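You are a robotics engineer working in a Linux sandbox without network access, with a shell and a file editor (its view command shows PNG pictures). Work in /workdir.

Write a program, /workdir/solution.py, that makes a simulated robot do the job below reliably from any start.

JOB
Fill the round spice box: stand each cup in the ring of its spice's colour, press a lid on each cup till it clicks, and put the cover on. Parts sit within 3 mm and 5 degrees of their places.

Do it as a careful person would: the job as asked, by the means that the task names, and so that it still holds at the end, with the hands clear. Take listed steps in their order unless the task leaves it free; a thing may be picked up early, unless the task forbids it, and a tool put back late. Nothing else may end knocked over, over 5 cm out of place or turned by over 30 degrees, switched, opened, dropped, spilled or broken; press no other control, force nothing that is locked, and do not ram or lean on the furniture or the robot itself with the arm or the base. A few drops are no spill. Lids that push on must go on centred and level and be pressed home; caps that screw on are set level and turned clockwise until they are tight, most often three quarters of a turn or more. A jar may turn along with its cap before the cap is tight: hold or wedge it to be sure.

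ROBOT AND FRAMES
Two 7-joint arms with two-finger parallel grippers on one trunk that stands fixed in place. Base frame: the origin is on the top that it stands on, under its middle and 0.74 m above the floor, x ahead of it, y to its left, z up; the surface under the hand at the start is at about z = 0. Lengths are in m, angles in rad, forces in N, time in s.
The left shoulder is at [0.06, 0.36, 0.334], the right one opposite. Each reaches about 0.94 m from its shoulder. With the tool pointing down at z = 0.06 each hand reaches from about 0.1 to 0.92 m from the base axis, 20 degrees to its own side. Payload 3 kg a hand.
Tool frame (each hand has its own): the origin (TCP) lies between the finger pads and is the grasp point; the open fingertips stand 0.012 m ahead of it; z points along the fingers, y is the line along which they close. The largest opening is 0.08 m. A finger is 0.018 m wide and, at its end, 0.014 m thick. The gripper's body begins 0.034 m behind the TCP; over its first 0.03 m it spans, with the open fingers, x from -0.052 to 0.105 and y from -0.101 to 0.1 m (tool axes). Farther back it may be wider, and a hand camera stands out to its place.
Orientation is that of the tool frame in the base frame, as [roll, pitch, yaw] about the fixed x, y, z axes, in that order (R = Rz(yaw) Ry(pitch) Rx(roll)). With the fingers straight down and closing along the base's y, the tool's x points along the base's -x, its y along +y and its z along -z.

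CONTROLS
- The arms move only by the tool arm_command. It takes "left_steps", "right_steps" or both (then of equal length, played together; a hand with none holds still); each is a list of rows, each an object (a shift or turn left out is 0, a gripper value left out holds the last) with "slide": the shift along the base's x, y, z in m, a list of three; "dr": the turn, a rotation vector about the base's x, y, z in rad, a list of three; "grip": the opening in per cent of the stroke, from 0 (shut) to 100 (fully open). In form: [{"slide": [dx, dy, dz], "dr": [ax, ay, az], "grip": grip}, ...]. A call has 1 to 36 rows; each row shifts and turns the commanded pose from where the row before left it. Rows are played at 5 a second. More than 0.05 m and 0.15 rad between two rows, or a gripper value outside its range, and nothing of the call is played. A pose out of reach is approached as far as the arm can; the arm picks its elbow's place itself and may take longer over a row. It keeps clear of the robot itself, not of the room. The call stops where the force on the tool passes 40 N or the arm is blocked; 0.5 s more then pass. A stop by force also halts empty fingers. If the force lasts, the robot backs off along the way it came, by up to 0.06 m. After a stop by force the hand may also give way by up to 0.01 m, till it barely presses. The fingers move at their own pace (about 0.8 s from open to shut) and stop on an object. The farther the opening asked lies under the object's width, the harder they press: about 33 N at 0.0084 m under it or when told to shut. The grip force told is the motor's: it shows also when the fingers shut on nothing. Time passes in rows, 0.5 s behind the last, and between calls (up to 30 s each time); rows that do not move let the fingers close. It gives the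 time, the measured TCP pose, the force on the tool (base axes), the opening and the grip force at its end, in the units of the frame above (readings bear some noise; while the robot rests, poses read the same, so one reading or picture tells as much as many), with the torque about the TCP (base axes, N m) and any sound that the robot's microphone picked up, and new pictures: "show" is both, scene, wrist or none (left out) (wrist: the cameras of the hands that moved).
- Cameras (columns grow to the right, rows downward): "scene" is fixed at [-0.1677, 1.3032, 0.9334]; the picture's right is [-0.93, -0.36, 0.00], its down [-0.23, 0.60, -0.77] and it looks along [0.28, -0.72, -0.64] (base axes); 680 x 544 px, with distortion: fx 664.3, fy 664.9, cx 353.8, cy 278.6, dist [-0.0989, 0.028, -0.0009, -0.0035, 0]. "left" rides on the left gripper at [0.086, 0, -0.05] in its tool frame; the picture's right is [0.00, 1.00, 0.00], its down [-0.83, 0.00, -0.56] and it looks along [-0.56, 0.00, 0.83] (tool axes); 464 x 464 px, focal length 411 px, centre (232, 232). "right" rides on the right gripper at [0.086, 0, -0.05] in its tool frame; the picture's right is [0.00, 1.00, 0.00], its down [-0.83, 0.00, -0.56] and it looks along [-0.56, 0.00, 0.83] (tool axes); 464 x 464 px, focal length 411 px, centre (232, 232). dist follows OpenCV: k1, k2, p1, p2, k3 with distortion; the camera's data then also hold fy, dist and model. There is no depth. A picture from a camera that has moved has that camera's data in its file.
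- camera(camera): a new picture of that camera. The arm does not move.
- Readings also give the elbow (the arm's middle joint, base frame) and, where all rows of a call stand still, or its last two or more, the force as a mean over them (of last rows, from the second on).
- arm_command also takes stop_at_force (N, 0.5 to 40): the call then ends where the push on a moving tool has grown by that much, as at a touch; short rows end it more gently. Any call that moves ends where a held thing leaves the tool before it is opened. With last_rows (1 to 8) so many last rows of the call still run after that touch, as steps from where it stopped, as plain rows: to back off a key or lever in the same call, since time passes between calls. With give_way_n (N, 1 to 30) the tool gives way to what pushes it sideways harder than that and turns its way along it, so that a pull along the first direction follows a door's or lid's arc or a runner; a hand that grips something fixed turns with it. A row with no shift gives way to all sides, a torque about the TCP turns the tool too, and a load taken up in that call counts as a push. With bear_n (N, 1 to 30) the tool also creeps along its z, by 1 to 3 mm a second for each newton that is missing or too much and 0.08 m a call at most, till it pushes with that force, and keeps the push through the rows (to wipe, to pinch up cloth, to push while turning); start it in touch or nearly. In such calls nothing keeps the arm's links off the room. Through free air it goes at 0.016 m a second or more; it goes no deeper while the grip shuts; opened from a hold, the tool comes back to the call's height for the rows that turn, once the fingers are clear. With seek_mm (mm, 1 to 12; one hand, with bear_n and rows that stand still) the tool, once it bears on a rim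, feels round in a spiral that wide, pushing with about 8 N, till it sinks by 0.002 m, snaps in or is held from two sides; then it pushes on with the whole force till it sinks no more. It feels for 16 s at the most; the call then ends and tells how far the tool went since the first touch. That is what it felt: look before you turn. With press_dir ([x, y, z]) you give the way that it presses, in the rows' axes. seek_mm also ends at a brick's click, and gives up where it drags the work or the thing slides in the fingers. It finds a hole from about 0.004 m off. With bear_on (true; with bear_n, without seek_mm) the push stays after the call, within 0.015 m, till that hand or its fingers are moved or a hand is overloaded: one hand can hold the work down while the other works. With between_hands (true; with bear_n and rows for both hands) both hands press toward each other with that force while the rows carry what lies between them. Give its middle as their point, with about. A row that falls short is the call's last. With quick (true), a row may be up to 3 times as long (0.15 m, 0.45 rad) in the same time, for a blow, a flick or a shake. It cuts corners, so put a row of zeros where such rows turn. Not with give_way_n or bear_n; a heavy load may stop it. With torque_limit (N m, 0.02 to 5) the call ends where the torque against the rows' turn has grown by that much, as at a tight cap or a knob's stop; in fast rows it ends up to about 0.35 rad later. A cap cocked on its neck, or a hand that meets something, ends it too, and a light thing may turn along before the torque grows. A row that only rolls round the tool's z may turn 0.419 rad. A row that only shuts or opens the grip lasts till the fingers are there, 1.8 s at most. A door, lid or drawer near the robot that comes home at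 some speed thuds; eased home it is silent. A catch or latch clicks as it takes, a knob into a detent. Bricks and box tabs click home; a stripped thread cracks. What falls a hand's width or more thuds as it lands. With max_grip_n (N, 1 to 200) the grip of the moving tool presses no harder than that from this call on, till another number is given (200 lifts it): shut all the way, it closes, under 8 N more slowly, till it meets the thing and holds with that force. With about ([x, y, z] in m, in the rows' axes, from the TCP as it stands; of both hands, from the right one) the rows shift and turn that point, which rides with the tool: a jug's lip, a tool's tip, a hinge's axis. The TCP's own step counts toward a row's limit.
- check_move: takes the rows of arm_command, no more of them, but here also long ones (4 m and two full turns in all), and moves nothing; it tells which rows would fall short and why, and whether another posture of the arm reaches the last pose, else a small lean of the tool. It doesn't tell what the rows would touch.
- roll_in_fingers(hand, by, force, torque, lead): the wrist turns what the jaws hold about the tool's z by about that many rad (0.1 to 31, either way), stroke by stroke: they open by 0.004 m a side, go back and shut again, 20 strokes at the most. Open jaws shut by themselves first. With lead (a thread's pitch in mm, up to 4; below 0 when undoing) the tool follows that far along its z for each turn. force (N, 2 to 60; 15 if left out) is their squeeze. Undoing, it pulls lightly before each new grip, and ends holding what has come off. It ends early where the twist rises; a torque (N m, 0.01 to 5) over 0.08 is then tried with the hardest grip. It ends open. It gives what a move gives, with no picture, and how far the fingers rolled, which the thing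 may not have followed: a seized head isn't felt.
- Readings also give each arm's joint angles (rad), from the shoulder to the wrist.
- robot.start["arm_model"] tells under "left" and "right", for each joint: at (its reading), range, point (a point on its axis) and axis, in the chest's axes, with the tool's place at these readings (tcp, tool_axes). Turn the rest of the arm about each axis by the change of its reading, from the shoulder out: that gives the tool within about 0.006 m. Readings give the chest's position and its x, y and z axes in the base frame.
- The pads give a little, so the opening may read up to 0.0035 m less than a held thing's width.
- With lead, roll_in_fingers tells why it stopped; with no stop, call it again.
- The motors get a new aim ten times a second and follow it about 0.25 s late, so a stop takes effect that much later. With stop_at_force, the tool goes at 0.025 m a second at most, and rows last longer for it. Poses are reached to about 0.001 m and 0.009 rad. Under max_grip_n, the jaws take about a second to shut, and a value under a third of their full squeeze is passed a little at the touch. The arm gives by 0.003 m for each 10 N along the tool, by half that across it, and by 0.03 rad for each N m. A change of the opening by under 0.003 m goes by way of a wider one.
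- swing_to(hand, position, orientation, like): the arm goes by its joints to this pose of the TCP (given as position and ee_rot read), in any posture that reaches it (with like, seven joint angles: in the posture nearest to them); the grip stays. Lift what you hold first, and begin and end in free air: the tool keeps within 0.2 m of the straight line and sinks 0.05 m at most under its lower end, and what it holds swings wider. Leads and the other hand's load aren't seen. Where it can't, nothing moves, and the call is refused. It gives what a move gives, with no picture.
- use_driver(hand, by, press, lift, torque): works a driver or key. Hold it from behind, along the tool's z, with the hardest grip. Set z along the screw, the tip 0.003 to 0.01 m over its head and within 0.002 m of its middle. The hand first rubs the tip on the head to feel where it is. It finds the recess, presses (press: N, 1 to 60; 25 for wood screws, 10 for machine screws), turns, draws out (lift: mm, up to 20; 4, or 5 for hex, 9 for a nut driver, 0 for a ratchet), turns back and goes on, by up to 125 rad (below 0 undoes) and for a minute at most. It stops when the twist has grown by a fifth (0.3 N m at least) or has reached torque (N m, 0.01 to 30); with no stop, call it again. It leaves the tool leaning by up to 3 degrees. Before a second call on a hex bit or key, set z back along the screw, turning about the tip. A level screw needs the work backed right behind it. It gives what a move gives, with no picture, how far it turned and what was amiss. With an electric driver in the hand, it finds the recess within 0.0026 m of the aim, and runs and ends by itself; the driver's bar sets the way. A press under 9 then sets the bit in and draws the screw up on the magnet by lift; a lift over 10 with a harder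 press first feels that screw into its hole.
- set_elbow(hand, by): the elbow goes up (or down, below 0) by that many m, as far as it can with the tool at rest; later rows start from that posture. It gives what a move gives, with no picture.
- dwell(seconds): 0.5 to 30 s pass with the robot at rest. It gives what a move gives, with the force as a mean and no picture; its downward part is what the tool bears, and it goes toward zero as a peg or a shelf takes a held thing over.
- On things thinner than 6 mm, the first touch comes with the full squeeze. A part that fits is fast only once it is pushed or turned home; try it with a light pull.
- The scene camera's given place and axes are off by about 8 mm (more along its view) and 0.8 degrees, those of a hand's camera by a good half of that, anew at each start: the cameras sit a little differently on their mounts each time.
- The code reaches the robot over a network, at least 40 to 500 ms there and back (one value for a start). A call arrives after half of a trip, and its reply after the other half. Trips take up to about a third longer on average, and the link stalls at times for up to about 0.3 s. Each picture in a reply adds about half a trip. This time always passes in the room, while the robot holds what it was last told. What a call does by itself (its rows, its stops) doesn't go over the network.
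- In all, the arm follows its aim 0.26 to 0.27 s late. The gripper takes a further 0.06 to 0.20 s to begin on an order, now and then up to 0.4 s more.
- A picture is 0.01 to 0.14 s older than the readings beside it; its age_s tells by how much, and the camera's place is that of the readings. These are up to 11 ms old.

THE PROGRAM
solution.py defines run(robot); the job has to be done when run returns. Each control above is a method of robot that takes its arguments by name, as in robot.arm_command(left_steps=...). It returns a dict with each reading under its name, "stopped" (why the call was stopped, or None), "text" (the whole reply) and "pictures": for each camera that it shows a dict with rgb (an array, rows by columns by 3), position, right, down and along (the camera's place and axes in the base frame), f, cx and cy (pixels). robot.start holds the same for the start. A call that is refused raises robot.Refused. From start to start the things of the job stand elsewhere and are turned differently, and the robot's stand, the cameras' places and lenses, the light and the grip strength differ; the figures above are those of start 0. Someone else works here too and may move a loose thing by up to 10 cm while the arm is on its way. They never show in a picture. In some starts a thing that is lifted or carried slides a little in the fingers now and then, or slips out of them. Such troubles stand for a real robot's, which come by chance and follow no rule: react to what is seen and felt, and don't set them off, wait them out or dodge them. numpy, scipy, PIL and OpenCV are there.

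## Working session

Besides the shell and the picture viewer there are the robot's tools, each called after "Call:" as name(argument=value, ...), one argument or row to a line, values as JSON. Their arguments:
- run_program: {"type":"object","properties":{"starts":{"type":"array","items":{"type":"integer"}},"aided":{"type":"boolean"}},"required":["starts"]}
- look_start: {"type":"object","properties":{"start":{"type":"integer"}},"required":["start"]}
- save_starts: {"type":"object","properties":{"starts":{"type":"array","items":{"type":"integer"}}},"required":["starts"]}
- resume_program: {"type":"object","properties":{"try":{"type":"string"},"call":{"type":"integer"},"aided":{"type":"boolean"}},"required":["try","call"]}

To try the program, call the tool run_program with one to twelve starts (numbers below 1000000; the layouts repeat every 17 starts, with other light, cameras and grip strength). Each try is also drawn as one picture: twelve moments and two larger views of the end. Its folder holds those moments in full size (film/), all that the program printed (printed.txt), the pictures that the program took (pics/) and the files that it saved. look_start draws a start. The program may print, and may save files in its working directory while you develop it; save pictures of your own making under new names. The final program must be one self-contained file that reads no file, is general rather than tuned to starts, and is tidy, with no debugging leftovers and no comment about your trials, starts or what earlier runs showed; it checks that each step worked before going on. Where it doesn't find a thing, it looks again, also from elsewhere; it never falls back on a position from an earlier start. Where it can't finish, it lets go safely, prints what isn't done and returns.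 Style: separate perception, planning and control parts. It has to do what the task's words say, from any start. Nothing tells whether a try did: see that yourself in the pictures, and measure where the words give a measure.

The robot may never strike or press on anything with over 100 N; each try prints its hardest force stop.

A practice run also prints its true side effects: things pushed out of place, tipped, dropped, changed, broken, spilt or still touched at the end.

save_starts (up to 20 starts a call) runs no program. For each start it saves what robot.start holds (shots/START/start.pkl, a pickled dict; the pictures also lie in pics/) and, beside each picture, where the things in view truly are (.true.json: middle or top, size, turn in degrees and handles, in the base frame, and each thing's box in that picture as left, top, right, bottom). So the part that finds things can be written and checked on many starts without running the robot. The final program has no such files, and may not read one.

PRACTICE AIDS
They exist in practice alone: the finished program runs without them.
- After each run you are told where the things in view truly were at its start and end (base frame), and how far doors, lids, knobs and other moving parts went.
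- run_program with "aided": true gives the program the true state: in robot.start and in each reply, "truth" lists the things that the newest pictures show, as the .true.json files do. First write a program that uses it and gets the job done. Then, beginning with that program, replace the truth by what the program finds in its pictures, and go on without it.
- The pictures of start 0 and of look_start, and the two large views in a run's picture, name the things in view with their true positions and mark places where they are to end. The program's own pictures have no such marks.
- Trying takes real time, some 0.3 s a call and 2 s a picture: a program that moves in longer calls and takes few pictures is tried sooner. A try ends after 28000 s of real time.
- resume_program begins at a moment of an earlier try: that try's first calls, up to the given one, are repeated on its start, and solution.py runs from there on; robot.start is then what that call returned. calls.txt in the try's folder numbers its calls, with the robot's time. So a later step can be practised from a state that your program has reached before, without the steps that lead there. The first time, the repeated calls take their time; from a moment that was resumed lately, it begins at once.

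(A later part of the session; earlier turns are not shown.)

```bash
cd /workdir/dev; cat src/c_find.py src/d_measure.py
```

```text
# Log red/green, log blue/green and log green of each spice, against those of the bare table.
SPICE_TINTS = {"salt": (-0.18, 0.24, 0.79), "turmeric": (0.12, -0.91, 0.40), "chilli": (0.77, 0.13, -0.44),
               "cardamom": (-0.33, -0.33, 0.16), "pepper": (-0.14, 0.26, -0.71),
               "coriander": (-0.03, -0.08, 0.28), "cinnamon": (0.25, 0.0, -0.28)}
TINT_TABLE = np.array([SPICE_TINTS[spice] for spice in SPICES])
TINT_WEIGHT = np.array([1.0, 0.8, 0.3])


def tint(colour):
    return np.stack([colour[..., 0] - colour[..., 1], colour[..., 2] - colour[..., 1], colour[..., 1]], -1)


def table_tint(view, foot):
    """The tint of the wood round a spot; None if the spot isn't on the table."""
    points = foot + np.linspace(0.034, 0.06, 8)[:, None, None] * heading(np.arange(40) * np.pi / 20)
    tints = tint(view.sample(points)).reshape(-1, 3)
    wood = (np.abs(tints[:, 0] - 0.22) < 0.12) & (np.abs(tints[:, 1] + 0.38) < 0.2)
    seen = ~np.isnan(tints[:, 0])
    return np.median(tints[wood], 0) if wood.mean() > max(0.2, 0.5 * seen.mean()) else None


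def spice_in(view, foot):
    """The spice in a cup that stands on the table; None if the colour is that of none."""
    table = table_tint(view, foot)
    if table is None:
        return None
    colour = tint(view.median_colour(foot + 0.038 * UP, 0.003, 0.014)) - table
    misfit = np.linalg.norm((TINT_TABLE - colour) * TINT_WEIGHT, axis=1) / (1 + np.abs(TINT_TABLE[:, :2]).sum(1))
    return SPICES[misfit.argmin()] if misfit.min() < 0.09 else None


def looks_like_lid(view, foot):
    """A band of steel round a window through which the table shows."""
    table, top = table_tint(view, foot), foot + SHAPES["lid"].height * UP
    if table is None:
        return False
    band, window = (tint(view.median_colour(top, *radii)) - table for radii in ((0.0195, 0.023), (0.003, 0.015)))
    return band[0] < -0.06 and band[1] > 0.08 and band[2] > -0.4 and window[0] < 0.02 and window[1] > 0


def lid_score(plan):
    return 0.6 * plan.brightening(0.0178) - 0.4 * plan.brightening(0.0248)


def find_parts(view, centre, half):
    """The cups, lids and cover that a picture shows round a spot of the table."""
    def plan(height):
        return Plan(view, np.r_[centre[:2], height], half, 0.0012)

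    def is_free(foot):
        return all(np.linalg.norm(foot - part.foot) > SHAPES[part.kind].radius + 0.012 for part in found)

    found = []
    top, knob = plan(0.028), plan(SHAPES["cover"].height)
    score = 0.4 * top.brightening(0.091) + 0.3 * top.roundness(0.107) + 0.3 * knob.roundness(0.0145)
    for score, point in top.peaks(score, 0.42, 0.05):
        rim, middle = view.median_colour(point, 0.095, 0.102), view.median_colour(point * LEVEL + 0.055 * UP, 0, 0.009)
        if middle[1] < rim[1] - 0.4:
            found.append(Part("cover", point * LEVEL, trust=score))
    top = plan(SHAPES["lid"].height)
    for score, point in top.peaks(lid_score(top), 0.58, 0.02):
        if is_free(point * LEVEL) and looks_like_lid(view, point * LEVEL):
            found.append(Part("lid", point * LEVEL, trust=score))
    top = plan(SHAPES["cup"].height)
    for score, point in top.peaks(top.roundness(0.0215), 0.42, 0.012):
        spice = is_free(point * LEVEL) and spice_in(view, point * LEVEL)
        if spice:
            found.append(Part("cup", point * LEVEL, spice, score))
    return found


def ring_tints(view, box):
    """The tint of the label or the spice in each ring, against their mean."""
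    tints = np.array([tint(view.median_colour(box.ring(i) + (0.042 if i in box.filled else 0.0055) * UP, 0.002, 0.012))
                      for i in range(7)])
    return tints, ~np.isnan(tints[:, 0])


def colour_misfit(tints, spices):
    """How badly these tints suit these spices, whatever the light."""
    difference = (tints - TINT_TABLE[[SPICES.index(spice) for spice in spices]]) * TINT_WEIGHT
    return np.linalg.norm(difference - np.median(difference, 0), axis=1).mean()


def find_box(view, box, centre, half):
    """The rough place of the box with its present contents, and a score; None if it doesn't show."""
    maps = {}
    for state, height in (("empty", 0.0165), ("cup", 0.044), ("lid", 0.049)):
        if any(box.state(i) == state for i in range(7)):
            plan = Plan(view, np.r_[centre[:2], height], half, 0.0012)
            maps[state] = (lid_score(plan) if state == "lid" else plan.roundness(0.0218) if state == "cup"
                           else (plan.roundness(0.0247) + plan.roundness(0.0279)) / 2)
    yaws = np.radians(np.arange(0, 360, 1.5))
    spots = np.einsum("yij,kj->yki", turn(2, yaws), RING_SPOTS)
    guesses = [(point - spots[:, i]) * LEVEL for state in maps for _, point in plan.peaks(maps[state], 0.4, 0.02)[:12]
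               for i in range(7) if box.state(i) == state]
    if not guesses:
        return None
    guesses = np.array(guesses)
    cells = (guesses[:, :, None] + spots - plan.points[0, 0]) / plan.step
    scores = sum(ndimage.map_coordinates(cv2.dilate(maps[box.state(i)], np.ones((2, 2), np.uint8)),
                                         [cells[..., i, 1], cells[..., i, 0]], order=1).clip(0.2) - 0.2 for i in range(7))
    best = None
    for flat in np.argsort(-scores, axis=None)[:150]:
        guess, yaw = np.unravel_index(flat, scores.shape)
        if scores[guess, yaw] < max(1.1, scores.max() - 0.6):
            break
        found = replace(box, centre=guesses[guess, yaw], yaw=yaws[yaw])
        tints, seen = ring_tints(view, found)
        if seen.sum() >= (3 if box.spices else 7):
            if not box.spices:
                cost = np.linalg.norm(((tints - tints.mean(0))[:, None] - TINT_TABLE + TINT_TABLE.mean(0)) * TINT_WEIGHT, axis=2)
                found.spices = tuple(SPICES[i] for i in linear_sum_assignment(cost)[1])
            misfit = colour_misfit(tints[seen], np.array(found.spices)[seen])
            if misfit < 0.22 and (best is None or scores[guess, yaw] - 8 * misfit > best[0]):
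                best = scores[guess, yaw] - 8 * misfit, found
    return best


MAP_CELL = 0.01
MAP_CORNER = np.array([-0.3, -1.1, 0.0])
MAP_SHAPE = (130, 230, 45)
CLUTTER_HEIGHT, TALL_HEIGHT, TALL_FROM, NEXT_TABLE_HEIGHT = 0.15, 0.28, 0.63, 0.03


def map_points(split=1):
    cells = (np.indices((MAP_SHAPE[0] * split, MAP_SHAPE[1] * split, 1))[..., 0].transpose(1, 2, 0)
             - (split - 1) / 2 * LEVEL)
    return MAP_CORNER + cells * MAP_CELL / split


def clutter_heights(views, known):
    """A height for each cell of the map, from where the pictures show neither wood nor a known cylinder."""
    points = map_points(2)
    wood, other, shown = np.zeros((3,) + points.shape[:2])
    middle = (np.abs(points[..., 0] - 0.25) < 0.22) & (np.abs(points[..., 1]) < 0.36)
    tints = [tint(cv2.GaussianBlur(view.sample(points), (3, 3), 0.6))[..., :2] for view in views]
    for view, tints_here in zip(views, tints):
        usual = np.nanmedian(np.vstack([t[middle] for v, t in zip(views, tints) if v.hand == view.hand]), 0)
        alike = (np.abs(tints_here - usual) < (0.05, 0.1)).all(2)
        off = tints_here - (np.median(tints_here[alike], 0) if alike.sum() > 500 else usual)
        is_wood = (np.abs(off[..., 0] + 0.004) < 0.045) & (np.abs(off[..., 1] + 0.045) < 0.115)
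        hidden = np.zeros_like(is_wood)
        for x, y, radius, top in known:
            for z in np.linspace(0, min(top, 0.3), 5):
                passing = view.position + (points - view.position) * (1 - z / view.position[2])
                hidden |= np.hypot(passing[..., 0] - x, passing[..., 1] - y) < radius + 0.014
        shown += ~np.isnan(off[..., 0])
        wood += is_wood
        other += ~is_wood & ~hidden & ~np.isnan(off[..., 0])
    bare = ndimage.binary_opening(wood > other, iterations=2)
    labels, _ = ndimage.label(bare)
    table = np.zeros(bare.shape, np.uint8)
    largest = labels == np.bincount(labels[bare]).argmax()
    cv2.fillConvexPoly(table, cv2.convexHull(np.argwhere(largest)[:, ::-1].astype(np.int32)), 1)
    nearest_seen = ndimage.distance_transform_edt(shown == 0, return_distances=False, return_indices=True)
    taken = ((other > 0) & (other >= wood))[tuple(nearest_seen)] & ndimage.binary_erosion(table, iterations=4)
    taken = ndimage.binary_opening(ndimage.binary_closing(taken, iterations=2), iterations=2)
    depth, beyond = points[..., 0], ndimage.distance_transform_edt(table == 0) * MAP_CELL / 2
    heights = np.where(taken, np.interp(depth, (TALL_FROM - 0.08, TALL_FROM), (CLUTTER_HEIGHT, TALL_HEIGHT)), 0)
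    heights[(beyond > 0.04) & (depth > 0.1)] = NEXT_TABLE_HEIGHT
    heights[(beyond > 0.2) & (depth > 0.1)] = CLUTTER_HEIGHT
    heights[depth > TALL_FROM] = TALL_HEIGHT
    return heights.reshape(MAP_SHAPE[0], 2, MAP_SHAPE[1], 2).max((1, 3))


# The circular edges of each thing: radius, height over its foot, and the half of the circle
# that shows (1: towards the camera, -1: away from it, 0: both).
EDGES = {
    "ring": ((0.0246, 0.0152, 0), (0.0262, 0.0171, 0), (0.0278, 0.0169, 0), (0.0234, 0.005, -1)),
    "cup": ((0.0207, 0.04, 0), (0.0219, 0.0394, 0), (0.0219, 0.0335, 1), (0.024, 0.0335, 1), (0.024, 0.0026, 1)),
    "lid": ((0.019, 0.012, 0), (0.0242, 0.012, 0), (0.0253, 0.0111, 1), (0.0253, 0.0005, 1)),
    "cover": ((0.0938, 0.0296, 0), (0.1071, 0.0255, 0), (0.0144, 0.0539, -1), (0.0128, 0.0294, 1), (0.0146, 0.0414, 1)),
    "box": ((BOX_BORE, 0.0348, 0),),
}
EDGES["seated cup"] = EDGES["cup"] + 2 * EDGES["cup"][:1]  # the rim counts most: the ring's edges resemble the others
POOR_SCORE, FAIR_SCORE, SURE_SCORE = 0.2, 0.4, 0.52
# A held part may shift across the fingers, along their closing line and along its own axis, and it may lean.
HOLD_SPREAD = np.array([0.001, 0.0015, 0.0015, 0.015])
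HOLD_DOUBT = np.array([0.002, np.inf, 0.0014, 0.035])  # a picture doesn't tell smaller changes than these


def outline_of(kind, foot, axis, eye):
    """Points on the edges of a round thing that an eye sees, from its foot, and the edges' directions there."""
    across = unit(np.cross(axis, eye - foot + 1e-9))
    frame = np.array([across, np.cross(across, axis), axis])
    points, tangents = [], []
    for radius, height, half in EDGES[kind]:
        outward = heading(np.linspace(0, 2 * np.pi, 72 if radius < 0.05 else 200, endpoint=False)) @ frame
        outward = outward[half * (outward @ (eye - foot) - radius) >= 0]
        points.append(radius * outward + height * axis)
        tangents.append(np.cross(axis, outward))
    radius, off_axis = SHAPES["cup"].radius, frame[1] @ (eye - foot)
    if kind == "cup" and off_axis > 2 * radius:
        for side in np.arcsin(radius / off_axis) * np.array([1, -1]) + (0, np.pi):
            points.append(radius * heading(side) @ frame + np.linspace(0.004, 0.03, 20)[:, None] * axis)
            tangents.append(np.tile(axis, (20, 1)))
    return np.vstack(points), np.vstack(tangents)


def in_plain_sight(points, eye, cylinders):
    """Which points no upright cylinder hides from the eye."""
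    clear = np.ones(len(points), bool)
    for x, y, radius, top, *bore in cylinders:
        run = (eye - points)[:, :2] * (np.clip(top - points[:, 2], 0, None) / (eye[2] - points[:, 2]))[:, None]
        start = points[:, :2] - (x, y)
        if bore:
            clear &= np.linalg.norm(start + run, axis=1) < bore[0]
        else:
            share = np.clip(-(start * run).sum(1) / ((run ** 2).sum(1) + 1e-12), 0, 1)
            clear &= (np.linalg.norm(start + share[:, None] * run, axis=1) > radius) | (points[:, 2] > top)
    return clear


def edge_agreement(view, points, tangents, edges=None):
    """For rows of outlines (n, m, 3): how well the picture's edges run along each (up to 1)."""
    pixels = view.project(points)
    along = unit(view.project(points + 1e-4 * tangents) - pixels)
    field = cv2.remap(view.edges if edges is None else edges, np.float32(pixels).clip(-9, 9999), None, cv2.INTER_LINEAR)
    doubled = np.stack([along[..., 1] ** 2 - along[..., 0] ** 2, -2 * along[..., 0] * along[..., 1]], -1)
    return (field * doubled).sum(2).mean(1)


@dataclass
class Fix:
    """A measured place, how well the edges agree with it, and the share of them that showed."""
    foot: np.ndarray
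    score: float
    shown: float


def agreement_map(view, kind, foot, reach, step, cylinders):
    """A grid of feet round this one, how well an upright thing on each suits the picture, and how much of it shows."""
    points, tangents = outline_of(kind, foot, UP, view.position)
    seen = in_plain_sight(foot + points, view.position, cylinders) & view.shows(foot + points)
    feet = level_grid(foot, reach, step)
    if seen.sum() < 30:
        return feet, np.zeros(feet.shape[:2]), 0.0
    return feet, edge_agreement(view, feet.reshape(-1, 1, 3) + points[seen], tangents[seen]).reshape(feet.shape[:2]), seen.mean()


def locate(view, kind, foot, reach, cylinders=()):
    """The exact place of an upright thing that stands within reach of this foot, at its height."""
    step = view.pixel_size(foot)
    for half, step in ((reach, step), (step, step / 5)):
        feet, scores, shown = agreement_map(view, kind, foot, half, step, cylinders)
        foot = feet.reshape(-1, 3)[scores.argmax()] if shown else foot
    return Fix(foot, scores.max(), shown)


def fit_hold(view, grip, reach, seed):
    """The change of the grip, within this reach, with which the part's outline suits the picture best, and a score."""
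    (position, rotation), height = view.tool, SHAPES[grip.kind].height
    top, frame, change = grip.foot + height * grip.axis, tool_rotation(0, grip.lean), np.zeros(4)

    def misfit(changes, edges, points, tangents):
        tilt = turn(1, changes[3] - change[3]) @ rotation.T
        outlines = position + (top + changes[:3].T[:, None] @ frame) @ rotation.T + points @ tilt
        doubt = 0.035 * np.tanh((changes.T / HOLD_SPREAD) ** 2).sum(1)
        return doubt - edge_agreement(view, outlines, tangents @ tilt, edges)

    swarm = np.random.default_rng(seed).normal(0, 0.4, (300, 4)).clip(-1, 1) * reach
    for edges in (view.edges + cv2.GaussianBlur(view.edges, (0, 0), 3), view.edges):
        found = grip.changed(change)
        points, tangents = outline_of(grip.kind, found.foot, found.axis, (view.position - position) @ rotation)
        seen = view.shows(position + (found.foot + points) @ rotation.T)
        if seen.sum() < 30:
            return change, 0.0
        fit = differential_evolution(misfit, np.outer(reach, (-1, 1)), (edges, points[seen] - height * found.axis, tangents[seen]),
                                     "rand1bin", maxiter=40, init=swarm, tol=0, mutation=(0.3, 0.7), recombination=0.9,
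                                     seed=seed, polish=False, vectorized=True, updating="deferred")
        swarm, change = fit.population[np.argsort(fit.population_energies)[:80]], fit.x
    return change, -fit.fun


def locate_held(view, grip):
    """How a part really sits between the fingers, and a score. The search widens until it is found."""
    change, score = np.zeros(4), 0.0
    for seed, (across, along, lean) in enumerate(((0.001, 0.002, 0.03), (0.001, 0.008, 0.03), (0.0015, 0.008, 0.15),
                                                  (0.0015, 0.012, 0.3), (0.006, 0.012, 0.15), (0.012, 0.012, 0.3))):
        trial = fit_hold(view, grip, np.array([across, 0.002, along, lean]), seed)
        if trial[1] > score + 0.03 * seed:
            change, score = trial
        if score > SURE_SCORE:
            break
    return grip.changed(change * (np.abs(change) > HOLD_DOUBT)), score


def update_parts(scene, view, half):
    """Bring the parts on the table up to date with what a picture shows so far round its middle."""
    sighted = [part for part in find_parts(view, view.aim(), half)
               if np.linalg.norm(part.foot - scene.box.centre) > BOX_RADIUS + SHAPES[part.kind].radius - 0.015]
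    for part in list(scene.parts):
        same = [other for other in sighted if (other.kind, other.spice) == (part.kind, part.spice)
                and np.linalg.norm(other.foot - part.foot) < 0.025]
        fix = locate(view, part.kind, same[0].foot if same else part.foot, 0.006, scene.cylinders(but=part))
        if same:
            sighted.remove(same[0])
            part.foot, part.trust = fix.foot, part.trust + same[0].trust
        elif fix.shown > 0.85 and fix.score < FAIR_SCORE and np.abs(part.foot - view.aim()).max() < half:
            scene.parts.remove(part)
    scene.parts += sighted


def box_outlines(box):
    """What is uppermost in each ring (the ring itself, a cup or a lid) and the wall: kind, foot and what may hide it."""
    uppermost = {"empty": ("ring", 0), "cup": ("seated cup", SHAPES["cup"].seat), "lid": ("lid", SHAPES["lid"].seat)}
    rings = [(uppermost[box.state(i)], box.ring(i), box.cylinders(but=i)) for i in range(7)]
    return [(kind, ring + height * UP, around) for (kind, height), ring, around in rings] + [("box", box.centre, box.cylinders()[1:])]


def best_box_nearby(view, box):
    """The box shifted and turned a little, so that all its edges together suit the picture best."""
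    step, reach, yaws = 0.0005, 0.005, np.linspace(-0.05, 0.05, 15)
    shifts, votes = level_grid(np.zeros(3), reach, step), 0
    for kind, foot, around in box_outlines(box):
        feet, scores, shown = agreement_map(view, kind, foot, reach + 0.0035, step, around)
        cells = (box.centre + (turn(2, yaws) @ (foot - box.centre))[:, None, None] + shifts - feet[0, 0]) / step
        votes = votes + shown * ndimage.map_coordinates(cv2.GaussianBlur(scores, (3, 3), 0.6), [cells[..., 1], cells[..., 0]], order=1)
    votes = votes - 40 * (np.linalg.norm(shifts, axis=2) + RING_SPACING * np.abs(yaws)[:, None, None])
    yaw, *cell = np.unravel_index(votes.argmax(), votes.shape)
    return replace(box, centre=box.centre + shifts[tuple(cell)], yaw=box.yaw + yaws[yaw])


def confirm_box(view, box):
    """The box where a close picture shows it; None if it isn't about at its place."""
    box = best_box_nearby(view, box)
    fixes = [locate(view, kind, foot, 0.0008, around) for kind, foot, around in box_outlines(box)]
    weights = np.array([fix.shown if fix.shown > 0.25 else 0 for fix in fixes])
    if weights.sum() < 0.5 or np.average([fix.score for fix in fixes], 0, weights) < FAIR_SCORE:
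        return None
    shift = np.average([fix.foot - foot for fix, (_, foot, _) in zip(fixes, box_outlines(box))], 0, weights)
    return replace(box, centre=box.centre + shift)


def locate_seat(view, box, kind, ring):
    """Where a part's foot belongs, by the ring or the cup that it goes onto if that shows well."""
    seat = box.seat(kind, ring)
    below, foot, around = box_outlines(box)[ring]
    fix = locate(view, below, foot, 0.0008, around)
    note("seat", fix, (fix.foot - foot) * 1e3)
    return np.r_[fix.foot[:2], seat[2]] if kind != "cover" and fix.score > FAIR_SCORE and fix.shown > 0.3 else seat


def is_in_place(view, box, kind, ring):
    """Whether the picture shows the part on its seat, rather than what was there before."""
    around = [] if kind == "cover" else box.cylinders(but=ring)
    now = locate(view, kind, box.seat(kind, ring), 0.003, around)
    before = locate(view, "cup", box.seat("cup", ring), 0.002, around).score if kind == "lid" else 0
    note("seated", now, (now.foot - box.seat(kind, ring)) * 1e3, round(before, 2))
    return now.score > max(FAIR_SCORE, before)


def locate_box(view, box):
    """The box at or near its last place; None if the picture doesn't show it."""
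    found = confirm_box(view, box)
    rough = None if found else find_box(view, box, view.aim(), 0.22)
    return confirm_box(view, rough[1]) if rough else found


def calibrate(views, box):
    """The corrections of the cameras' places that make their pictures of the empty box agree.

    Gives them with the box as they show it; None if no corrections do that.
    """
    values = np.r_[np.zeros(12), box.centre[:2], box.yaw]

    def apply(values):
        for view in views:
            view.correct(values[:12].reshape(2, 6)[HANDS.index(view.hand)])
        return replace(box, centre=np.r_[values[12:14], 0], yaw=values[14])

    def misses(values, sightings):
        trial = apply(values)
        return np.concatenate([view.project(trial.ring(i) + RING_HEIGHT * UP) - pixel for view, i, pixel in sightings]
                              + [0.3 * values[:12] / np.tile(np.repeat((0.005, 0.008), 3), 2)])

    for reach in (0.004, 0.002, 0.0015):
        sightings, placed_box = [], apply(values)
        for view in views:
            rough = find_box(view, placed_box, placed_box.centre, 0.125) if reach > 0.003 else (0, placed_box)
            fixes = [locate(view, kind, foot, reach, around) for kind, foot, around in (box_outlines(rough[1])[:7] if rough else [])]
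            sightings += [(view, i, view.project(fix.foot + RING_HEIGHT * UP))
                          for i, fix in enumerate(fixes) if fix.score > FAIR_SCORE and fix.shown > 0.7]
        if any(sum(view.hand == hand for view, *_ in sightings) < 14 for hand in HANDS):
            return None
        fit = least_squares(misses, values, loss="soft_l1", f_scale=0.4, x_scale=1e-3, args=(sightings,))
        values = fit.x
    if np.percentile(np.abs(fit.fun[:-12]), 90) > 1.5:
        return None
    return dict(zip(HANDS, values[:12].reshape(2, 6))), apply(values)
```

```bash
cd /workdir/dev; cat src/e_plan.py src/f_ctl.py
```

```text
# ======================================================================================
# Planning
# ======================================================================================

LIFT = 0.075          # from a grasp or a seat up to where the hand looks and travels
LOOSE_HEIGHT = 0.055  # nothing that may be moved about is taller
TRAVEL_MARGIN = 0.018
CARRY_TILT = 0.12
LEANS = (0.0, 0.15, -0.15, 0.3, -0.3, 0.45, -0.45, 0.6, -0.55, 0.75, 0.86)
LAST_JOINT_STEPS = np.linspace(JOINT_LOW[6] + 0.06, JOINT_HIGH[6] - 0.06, 45)
ANY_YAW = np.radians(np.arange(0, 360, 7.5))
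RELAY_COST = 1.5
# Each arm waits high up on its own side, with the fingers down.
WAITING = np.array([-1.45, -0.55, 0.0, 2.3, 0.0, 1.39, -1.45])


def cylinder_distance(points, cylinders):
    """From each point to the nearest upright cylinder (x, y, radius, top, and a tube's bore); below 0 inside."""
    least = np.full(points.shape[:-1], np.inf)
    for x, y, radius, top, *bore in cylinders:
        off_axis, over = np.hypot(points[..., 0] - x, points[..., 1] - y), points[..., 2] - top
        out = np.maximum(off_axis - radius, bore[0] - off_axis) if bore else off_axis - radius
        least = np.minimum(least, np.where((out > 0) & (over > 0), np.hypot(out, over), np.maximum(out, over)))
    return least


def placed(points, position, rotation):
    return position[:, None] + points @ rotation.transpose(0, 2, 1)


def standard_grip(hand, kind, lean, short=0.0):
    """The usual hold on a part; leaning fingers may stop short of its middle by so much."""
    fingertip = 0.012 * np.cos(lean) + 0.009 * abs(np.sin(lean))
    grasp = np.array([0.006 * np.sin(lean) + short * np.sign(lean), 0, SHAPES[kind].grip_height + fingertip])
    return Grip(hand, kind, lean, -grasp @ tool_rotation(0, lean))


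def open_to_grasp(kind):
    return SHAPES[kind].grip_width + 0.018


def open_to_release(kind):
    return SHAPES[kind].grip_width + 0.0055


def way_up(low, rotation):
    """Three tool positions from a low one up. A leaning hand also backs off, so that its camera sees the spot."""
    back = -0.7 * LIFT * rotation[..., 2] * LEVEL
    return [low, low + 0.45 * LIFT * UP + 0.2 * back, low + LIFT * UP + back]


def posture_cost(joints):
    """Low for an arm with its elbow up, well bent and far from its joints' ends."""
    margin = joint_margin(joints)
    return ((8 * np.clip(0.4 - margin, 0, None) ** 2 + 120 * np.clip(0.16 - margin, 0, None) ** 2).sum(-1)
            + 0.12 * (joints[..., [2, 4]] ** 2).sum(-1) + 3 * np.clip(1.0 - joints[..., 3], 0, None) ** 2)


def travel_cost(start, goal):
    return 0.12 * np.linalg.norm(goal - start, axis=-1)


@dataclass
class Stance:
    """A way to bring a grip down on a spot: the arm's joints above it and at it."""
    grip: Grip
    foot: np.ndarray
    yaw: float
    high: np.ndarray
    low: np.ndarray
    cost: float
    on_box: bool = False


class Planner:
    """Finds postures and paths that keep clear of the robot, the clutter and the parts."""

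    def __init__(self):
        self.random = np.random.default_rng(0)
        self.set_clutter(np.full(MAP_SHAPE[:2], TALL_HEIGHT))

    def set_clutter(self, heights):
        solid = heights[..., None] > np.arange(MAP_SHAPE[2]) * MAP_CELL
        self.clutter = (ndimage.distance_transform_edt(~solid) - ndimage.distance_transform_edt(solid)) * MAP_CELL

    def fixed_distance(self, points):
        cells = np.moveaxis((points - MAP_CORNER) / MAP_CELL, -1, 0)
        return np.minimum(ndimage.map_coordinates(self.clutter, cells, order=1, mode="nearest"),
                          cylinder_distance(points, STAND))

    def arm_clearance(self, hand, joints, other_arm):
        """The least distance of the arm from itself, the other arm and the room; the hand counts for the first two."""
        spheres = arm_spheres(*link_frames(hand, joints))
        a, b = SELF_PAIRS
        own = np.linalg.norm(spheres[:, a] - spheres[:, b], axis=2) - SPHERE_RADIUS[a] - SPHERE_RADIUS[b]
        others = arm_spheres(*link_frames(OTHER[hand], other_arm))[0]
        apart = cdist(spheres.reshape(-1, 3), others) - SPHERE_RADIUS
        apart = apart.min(1).reshape(len(spheres), -1) - SPHERE_RADIUS - 0.015
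        links = (SPHERE_LINK >= 2) & (SPHERE_LINK < 7)
        centres = spheres[:, links]
        room = np.minimum.reduce([self.fixed_distance(centres), centres[..., 2] - LOOSE_HEIGHT, centres[..., 0] + 0.33])
        return np.minimum.reduce([own.min(1), apart.min(1), (room - SPHERE_RADIUS[links]).min(1)])

    def travel_clearance(self, hand, joints, other_arm, grip):
        """The same with the hand and its load, which must pass over all loose things."""
        outline = hand_outline(FULL_OPENING) if grip is None else np.vstack([hand_outline(0.05), grip.outline()])
        points = placed(outline, *tool_pose(hand, joints))
        room = np.minimum(self.fixed_distance(points), points[..., 2] - LOOSE_HEIGHT)
        return np.minimum(room.min(1), self.arm_clearance(hand, joints, other_arm))

    # ---- where the arm stands to grasp, to set down and to look

    def postures(self, hand, position, rotation, margin):
        """All joint solutions (4, poses, steps, 7) over the last joint's range; NaN where there is none."""
        count, steps = len(position), len(LAST_JOINT_STEPS)
        joints = all_postures(hand, position.repeat(steps, 0), rotation.repeat(steps, 0), np.tile(LAST_JOINT_STEPS, count))
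        joints[~(joint_margin(joints).min(2) > margin)] = np.nan
        return joints.reshape(4, count, steps, 7)

    def finger_room(self, way, rotation, cylinders, opening):
        """For each way down, the least gap between the hand and the things round it."""
        middle = way[0].mean(0)
        near = [c for c in cylinders if np.hypot(c[0] - middle[0], c[1] - middle[1]) < c[2] + 0.2]
        gap = np.inf
        for position in way:
            points = placed(hand_outline(opening), position, rotation)
            distance = np.minimum(self.fixed_distance(points), cylinder_distance(points, near))
            gap = np.minimum(gap, np.where(points[..., 2].min(1) > 0.0005, distance.min(1), -1))
        return gap

    def stances(self, grip, foot, yaws, cylinders, opening, margin):
        """The best stances that bring the grip down on a spot between these cylinders.

        A single yaw is one that was chosen before; it may have lost a little of its room since.
        """
        low, rotation = grip.tool_poses(foot, yaws)
        way = way_up(low, rotation)
        gap = self.finger_room(way, rotation, cylinders, opening)
        fits = np.nonzero(gap > (0.0007 if len(yaws) > 1 else -0.0003))[0]
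        if not len(fits):
            return []
        lows, highs = (self.postures(grip.hand, position[fits], rotation[fits], margin) for position in (way[0], way[2]))
        branch, pose, step = np.nonzero(np.abs(lows - highs).max(3) < 0.6)
        lows, highs, pose = lows[branch, pose, step], highs[branch, pose, step], fits[pose]
        cost = (posture_cost(lows) + posture_cost(highs)) / 2 + 0.004 / (gap[pose] + 0.002)
        order = np.argsort(cost)[:500]
        if not len(order):
            return []
        clear = np.minimum(*(self.arm_clearance(grip.hand, joints[order], WAITING) for joints in (lows, highs)))
        cost[order] += 60 * np.clip(0.02 - clear, 0, None)
        chosen = []
        for i in sorted(order[clear > 0.001], key=cost.__getitem__):
            if len(chosen) < 14 and all(np.abs(highs[i] - stance.high).max() > 0.35 for stance in chosen):
                chosen.append(Stance(grip, foot, yaws[pose[i]], highs[i], lows[i], cost[i]))
        return chosen

    def viewpoints(self, hand, target, distance, slant, yaws, start):
        """Postures, best first, from which the camera looks at a point, by so much off the vertical."""
        rotation = tool_rotation(yaws, CAMERA_LEAN - slant)
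        sight = rotation @ np.array([-np.sin(CAMERA_LEAN), 0, np.cos(CAMERA_LEAN)])
        joints = self.postures(hand, target - distance * sight - rotation @ CAMERA_PLACE, rotation, 0.08).reshape(-1, 7)
        joints = joints[~np.isnan(joints[:, 0])]
        joints = joints[np.argsort(posture_cost(joints) + travel_cost(start, joints))[:300]]
        chosen = []
        for posture in joints[self.travel_clearance(hand, joints, WAITING, None) > TRAVEL_MARGIN] if len(joints) else []:
            if all(np.abs(posture - earlier).max() > 0.5 for earlier in chosen):
                chosen.append(posture)
        return chosen[:4]

    def table_stances(self, grip, foot, scene, part=None, yaws=ANY_YAW):
        """For taking this part from the table, or for setting one down on it."""
        cylinders = scene.cylinders(but=part) + (part.cylinders()[:-1] if part else [])
        fingertips = ((hand_outline(0) - grip.foot) @ grip.axis).min()
        foot = np.r_[foot[:2], max(foot[2], 0.0015 - fingertips)]
        return self.stances(grip, foot, yaws, cylinders, open_to_grasp(grip.kind), 0.03)

    def seat_stances(self, grip, scene, ring, yaws=None):
        """For a cup or a lid in this ring, or for the cover on the box."""
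        if abs(grip.lean) > 0.5:
            return []
        box = scene.box
        stances = self.stances(grip, box.seat(grip.kind, ring), box.yaw + ANY_YAW if yaws is None else yaws,
                               scene.part_cylinders() + box.cylinders(but=ring), open_to_release(grip.kind), 0.06)
        return [replace(stance, cost=stance.cost + posture_cost(stance.low) + 6 * grip.lean ** 2, on_box=True)
                for stance in stances]

    def transfers(self, part, scene, ring, joints):
        """Ways to move a part, best first: a stance to take it, and one on which it can then be brought down.

        That is over its seat if the same grip serves there; else over a spot where it can be taken anew.
        """
        seats = {(hand, lean): self.seat_stances(standard_grip(hand, part.kind, lean), scene, ring)
                 for hand in HANDS for lean in LEANS}
        least, finisher = min(((stances[0].cost, hand) for (hand, _), stances in seats.items() if stances), default=(0, None))
        options = []
        for lean, short in [(lean, 0) for lean in LEANS] + [(lean, 0.004) for lean in LEANS[-3:]]:
            penalty = (1.5 if lean > 0 else 4) * lean ** 2 + 200 * short
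            if finisher is None or (len(options) > 8 and sorted(cost for cost, *_ in options)[8] < least + penalty):
                continue
            for hand in HANDS:
                for take in self.table_stances(standard_grip(hand, part.kind, lean, short), part.foot, scene, part):
                    direct = min((seat.cost + travel_cost(take.high, seat.high) for seat in seats[hand, lean]), default=np.inf)
                    cost = take.cost + penalty + travel_cost(joints[hand], take.high) + travel_cost(joints[OTHER[hand]], WAITING)
                    options += [(cost + direct, take, True)] if direct < np.inf else []
                    options.append((cost + least + RELAY_COST, take, False))
        rest = replace(scene, parts=[other for other in scene.parts if other is not part])
        for _, take, direct in sorted(options, key=lambda option: option[0])[:24]:
            grip = take.grip
            puts = self.to_seat(grip, rest, ring, take.high) if direct else self.to_table(grip, scene, take.high, finisher)
            put = next(puts, None)
            if put:
                yield take, put

    def reachable(self, stances, start):
        """Of the best few stances, those to which the load can be carried upright."""
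        for stance in sorted(stances, key=lambda stance: stance.cost + travel_cost(start, stance.high))[:3]:
            if self.route(stance.grip.hand, start, stance.high, WAITING, stance.grip, 40):
                yield stance

    def to_seat(self, grip, scene, ring, start):
        yield from self.reachable(self.seat_stances(grip, scene, ring), start)

    def to_table(self, grip, scene, start, next_hand):
        for spot in self.free_spots(grip.kind, scene, tool_pose(grip.hand, start)[0][0], {grip.hand, next_hand}):
            yield from self.reachable(self.table_stances(grip, spot, scene), start)

    def free_spots(self, kind, scene, near, hands):
        """Spots of bare table that are handy for these hands, best first."""
        spots = map_points()[::2, ::2].reshape(-1, 3)
        spots = spots[(np.abs(spots[:, 0] - 0.33) < 0.24) & (np.abs(spots[:, 1] - scene.box.centre[1]) < 0.4)]
        room = np.minimum(cylinder_distance(spots, scene.cylinders()), self.fixed_distance(spots + 0.1 * UP) - 0.02)
        room = np.minimum(room, self.fixed_distance(spots + 0.01 * UP)) - SHAPES[kind].radius
        cost = 0.5 * np.linalg.norm(spots - near, axis=1) + 15 * np.clip(0.06 - room, 0, None)
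        for hand in hands:
            reach = np.linalg.norm((spots - SHOULDER * MIRROR[hand])[:, :2], axis=1)
            cost += 8 * np.clip(np.abs(reach - 0.53) - 0.14, 0, None)
        chosen = []
        for i in np.argsort(cost):
            if len(chosen) < 3 and room[i] > 0.02 and all(np.linalg.norm(spots[i] - spot) > 0.06 for spot in chosen):
                chosen.append(spots[i])
        return chosen

    # ---- how it gets there

    def waiting_posture(self, hand, grip):
        """Out of the other arm's way, with any load upright."""
        return Route(self, hand, WAITING, WAITING, WAITING, grip).levelled(WAITING[None], 0.0)[0]

    def route(self, hand, start, goal, other_arm, grip=None, tries=150):
        """Postures between which the arm can swing by its joints, a load kept upright; None if none are found."""
        return Route(self, hand, start, goal, other_arm, grip).search(tries)


class Route:
    """A search for one path: straight if it can be, else by two trees that grow together."""

    def __init__(self, planner, hand, start, goal, other_arm, grip):
        self.planner, self.hand, self.other_arm, self.grip = planner, hand, other_arm, grip
        self.ends = np.array([start, goal])
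        self.end_clearance = planner.travel_clearance(hand, self.ends, other_arm, grip)
        heights, rotations = tool_pose(hand, self.ends)
        self.floor = heights[:, 2].min() + 0.005
        self.end_tilt = self.tilt(rotations).max() if grip else 0

    def tilt(self, rotation):
        return np.arccos(np.clip((rotation @ self.grip.axis)[:, 2], -1, 1))

    def allowed(self, joints):
        """The margin grows from what the two ends have to the full one."""
        away = np.linalg.norm(joints[:, None] - self.ends, axis=2)
        needed = np.minimum((self.end_clearance - 0.002 + 0.02 * away).min(1), TRAVEL_MARGIN)
        good = self.planner.travel_clearance(self.hand, joints, self.other_arm, self.grip) >= needed
        good &= joint_margin(joints).min(1) > min(0.03, joint_margin(self.ends).min() - 1e-6)
        return good & (self.tilt(tool_pose(self.hand, joints)[1]) <= self.end_tilt + CARRY_TILT) if self.grip else good

    def line(self, a, b, step):
        return np.linspace(a, b, int(np.abs(b - a).max() / step) + 3)

    def levelled(self, joints, slack):
        """The nearest postures with the load upright, but for this slack, and the hand no lower than at the ends."""
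        for _ in range(8):
            position, rotation, jacobian = tool_jacobian(self.hand, joints)
            error = np.clip(self.floor - position[:, 2:], 0, None)
            if self.grip:
                righting = unit(np.cross(rotation @ self.grip.axis, UP) + 1e-12)[:, :2]
                error = np.c_[error, righting * np.clip(self.tilt(rotation) - slack, 0, None)[:, None]]
            joints = np.clip(joints + least_step(jacobian[:, 2:2 + error.shape[1]], error), JOINT_LOW + 0.04, JOINT_HIGH - 0.04)
        return joints

    def advance(self, a, b):
        """The postures that can be passed on the levelled way from a to b, and whether they get there."""
        way = self.line(a, b, 0.05)
        way[1:-1] = self.levelled(way[1:-1], self.end_tilt)
        good = self.allowed(way[1:]) & (np.abs(np.diff(way, axis=0)).max(1) < 0.15)
        return way[1:1 + np.cumprod(good).sum()], good.all()

    def can_swing(self, a, b):
        way = self.line(a, b, 0.03)
        position = tool_pose(self.hand, way)[0]
        straight = np.linspace(position[0], position[-1], len(way))
        return (np.linalg.norm(position - straight, axis=1).max() < 0.12
                and position[:, 2].min() > position[[0, -1], 2].min() - 0.03 and self.allowed(way).all())

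    def shortened(self, way):
        swings, at = [], 0
        while at < len(way) - 1:
            reach = len(way) - 1 - at
            while reach > 1 and not self.can_swing(way[at], way[at + reach]):
                reach = int(reach * 0.75)
            at += reach
            swings.append(way[at])
        return swings

    def search(self, tries):
        start, goal = self.ends
        way, arrived = self.advance(start, goal)
        if arrived:
            return self.shortened([start, *way])
        trees = [[[start]], [[goal]]]  # each a list of ways from its root
        random = self.planner.random
        for attempt in range(tries):
            middle = start + random.uniform(-0.1, 1.1) * (goal - start)
            aim = np.clip(middle + random.normal(0, 0.25 + attempt / 120, (1, 7)), JOINT_LOW, JOINT_HIGH)
            aim = self.levelled(aim, self.end_tilt)[0]
            grown = []
            for tree in trees[::1 if attempt % 2 else -1]:
                branch = min(tree, key=lambda known: np.linalg.norm(known[-1] - aim))
                way, arrived = self.advance(branch[-1], aim)
                if len(way) < 2:
                    break
                tree += [[*branch, *way[:count]] for count in (*range(6, len(way), 6), len(way))]
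                grown.append(tree[-1])
                aim = way[-1]
            if len(grown) == 2 and arrived:
                there, back = grown[::1 if attempt % 2 else -1]
                return self.shortened(there + back[-2::-1])
        return None


# ======================================================================================
# Control
# ======================================================================================

MOST_ROWS = 36
CREEP = 0.0015   # the length of a row where a touch is likely
TOUCH_FORCE = 3
GUARD_FORCE = 5  # a move through what should be free air ends at this touch


class Arms:
    """Turns postures, short straight moves and grips into calls of the robot, and keeps its last readings."""

    def __init__(self, robot):
        self.robot, self.state = robot, robot.start
        self.corrections = {hand: np.zeros(6) for hand in HANDS}
        self.clicks = 0

    def joints(self, hand):
        return np.array(self.state[hand + "_joint angles"])

    def pose(self, hand):
        return np.array(self.state[hand + "_position"]), Rotation.from_euler("xyz", self.state[hand + "_ee_rot"]).as_matrix()

    def opening(self, hand):
        return self.state[hand + "_opening"]

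    def force(self, hand):
        return np.array(self.state[hand + "_wrist_force"])

    def call(self, control, **arguments):
        """False if the robot refuses the call or is stopped."""
        try:
            self.state = control(**arguments)
        except self.robot.Refused:
            return False
        self.clicks += any(sound in str(self.state.get("heard")) for sound in ("snap", "click"))
        return not self.state["stopped"]

    def picture(self, hand):
        """A picture from the wrist, once that has come to rest."""
        self.call(self.robot.dwell, seconds=0.5)
        picture = self.robot.camera(camera=hand)["pictures"][hand]
        return View(hand, picture, self.pose(hand), self.opening(hand), self.corrections[hand])

    def rows(self, hand, rows, **options):
        return self.call(self.robot.arm_command, **{hand + "_steps": rows}, **options)

    def set_opening(self, hand, opening):
        self.rows(hand, [{"grip": float(np.clip(100 * opening / FULL_OPENING, 0, 100))}])

    def swing(self, hand, joints):
        """Go by the joints to a posture."""
        position, rotation = (part[0] for part in tool_pose(hand, joints))
        return self.call(self.robot.swing_to, hand=hand, position=position.tolist(), like=np.asarray(joints).tolist(),
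                         orientation=Rotation.from_matrix(rotation).as_euler("xyz").tolist())

    def slide(self, hand, way, rotation=None, step=0.012, **options):
        """Go straight from point to point nearby, turning on the first stretch. False if the robot is stopped."""
        here, axes = self.pose(hand)
        spin = np.zeros(3) if rotation is None else Rotation.from_matrix(rotation @ axes.T).as_rotvec()
        rows = []
        for point in way:
            count = int(max(np.linalg.norm(point - here) / step, np.linalg.norm(spin) / 0.06)) + 1
            rows += [{"slide": ((point - here) / count).tolist(), "dr": (spin / count).tolist()}] * count
            here, spin = point, np.zeros(3)
        return all(self.rows(hand, rows[i:i + MOST_ROWS], **options) for i in range(0, len(rows), MOST_ROWS))

    def bring_foot(self, grip, foot):
        """Take out what is left between the place of the grip's foot and its aim."""
        for _ in range(3):
            miss = foot - grip.foot_at(self.pose(grip.hand))
            if np.abs(miss).max() < 0.0006:
                break
            if not self.slide(grip.hand, [self.pose(grip.hand)[0] + miss], step=CREEP, stop_at_force=GUARD_FORCE):
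                return False
        return True

    def push_down(self, hand, depth, force):
        """Go slowly down by so much, or until the tool pushes with this force. True if it did push."""
        return not self.slide(hand, [self.pose(hand)[0] - depth * UP], step=CREEP, stop_at_force=force)

    def work_in(self, hand, shift, radius):
        """Bear down lightly and spiral round a point so far off, so that a part which has caught on a rim drops in."""
        turns = np.arange(25) / 10
        way = np.minimum(turns / 1.3, 1)[:, None] * (shift + radius * heading(2 * np.pi * turns))
        steps = np.diff(np.vstack([way, np.tile(shift, (5, 1))]), axis=0)
        self.rows(hand, [{"slide": step.tolist()} for step in steps], bear_n=TOUCH_FORCE, press_dir=(-UP).tolist())
```

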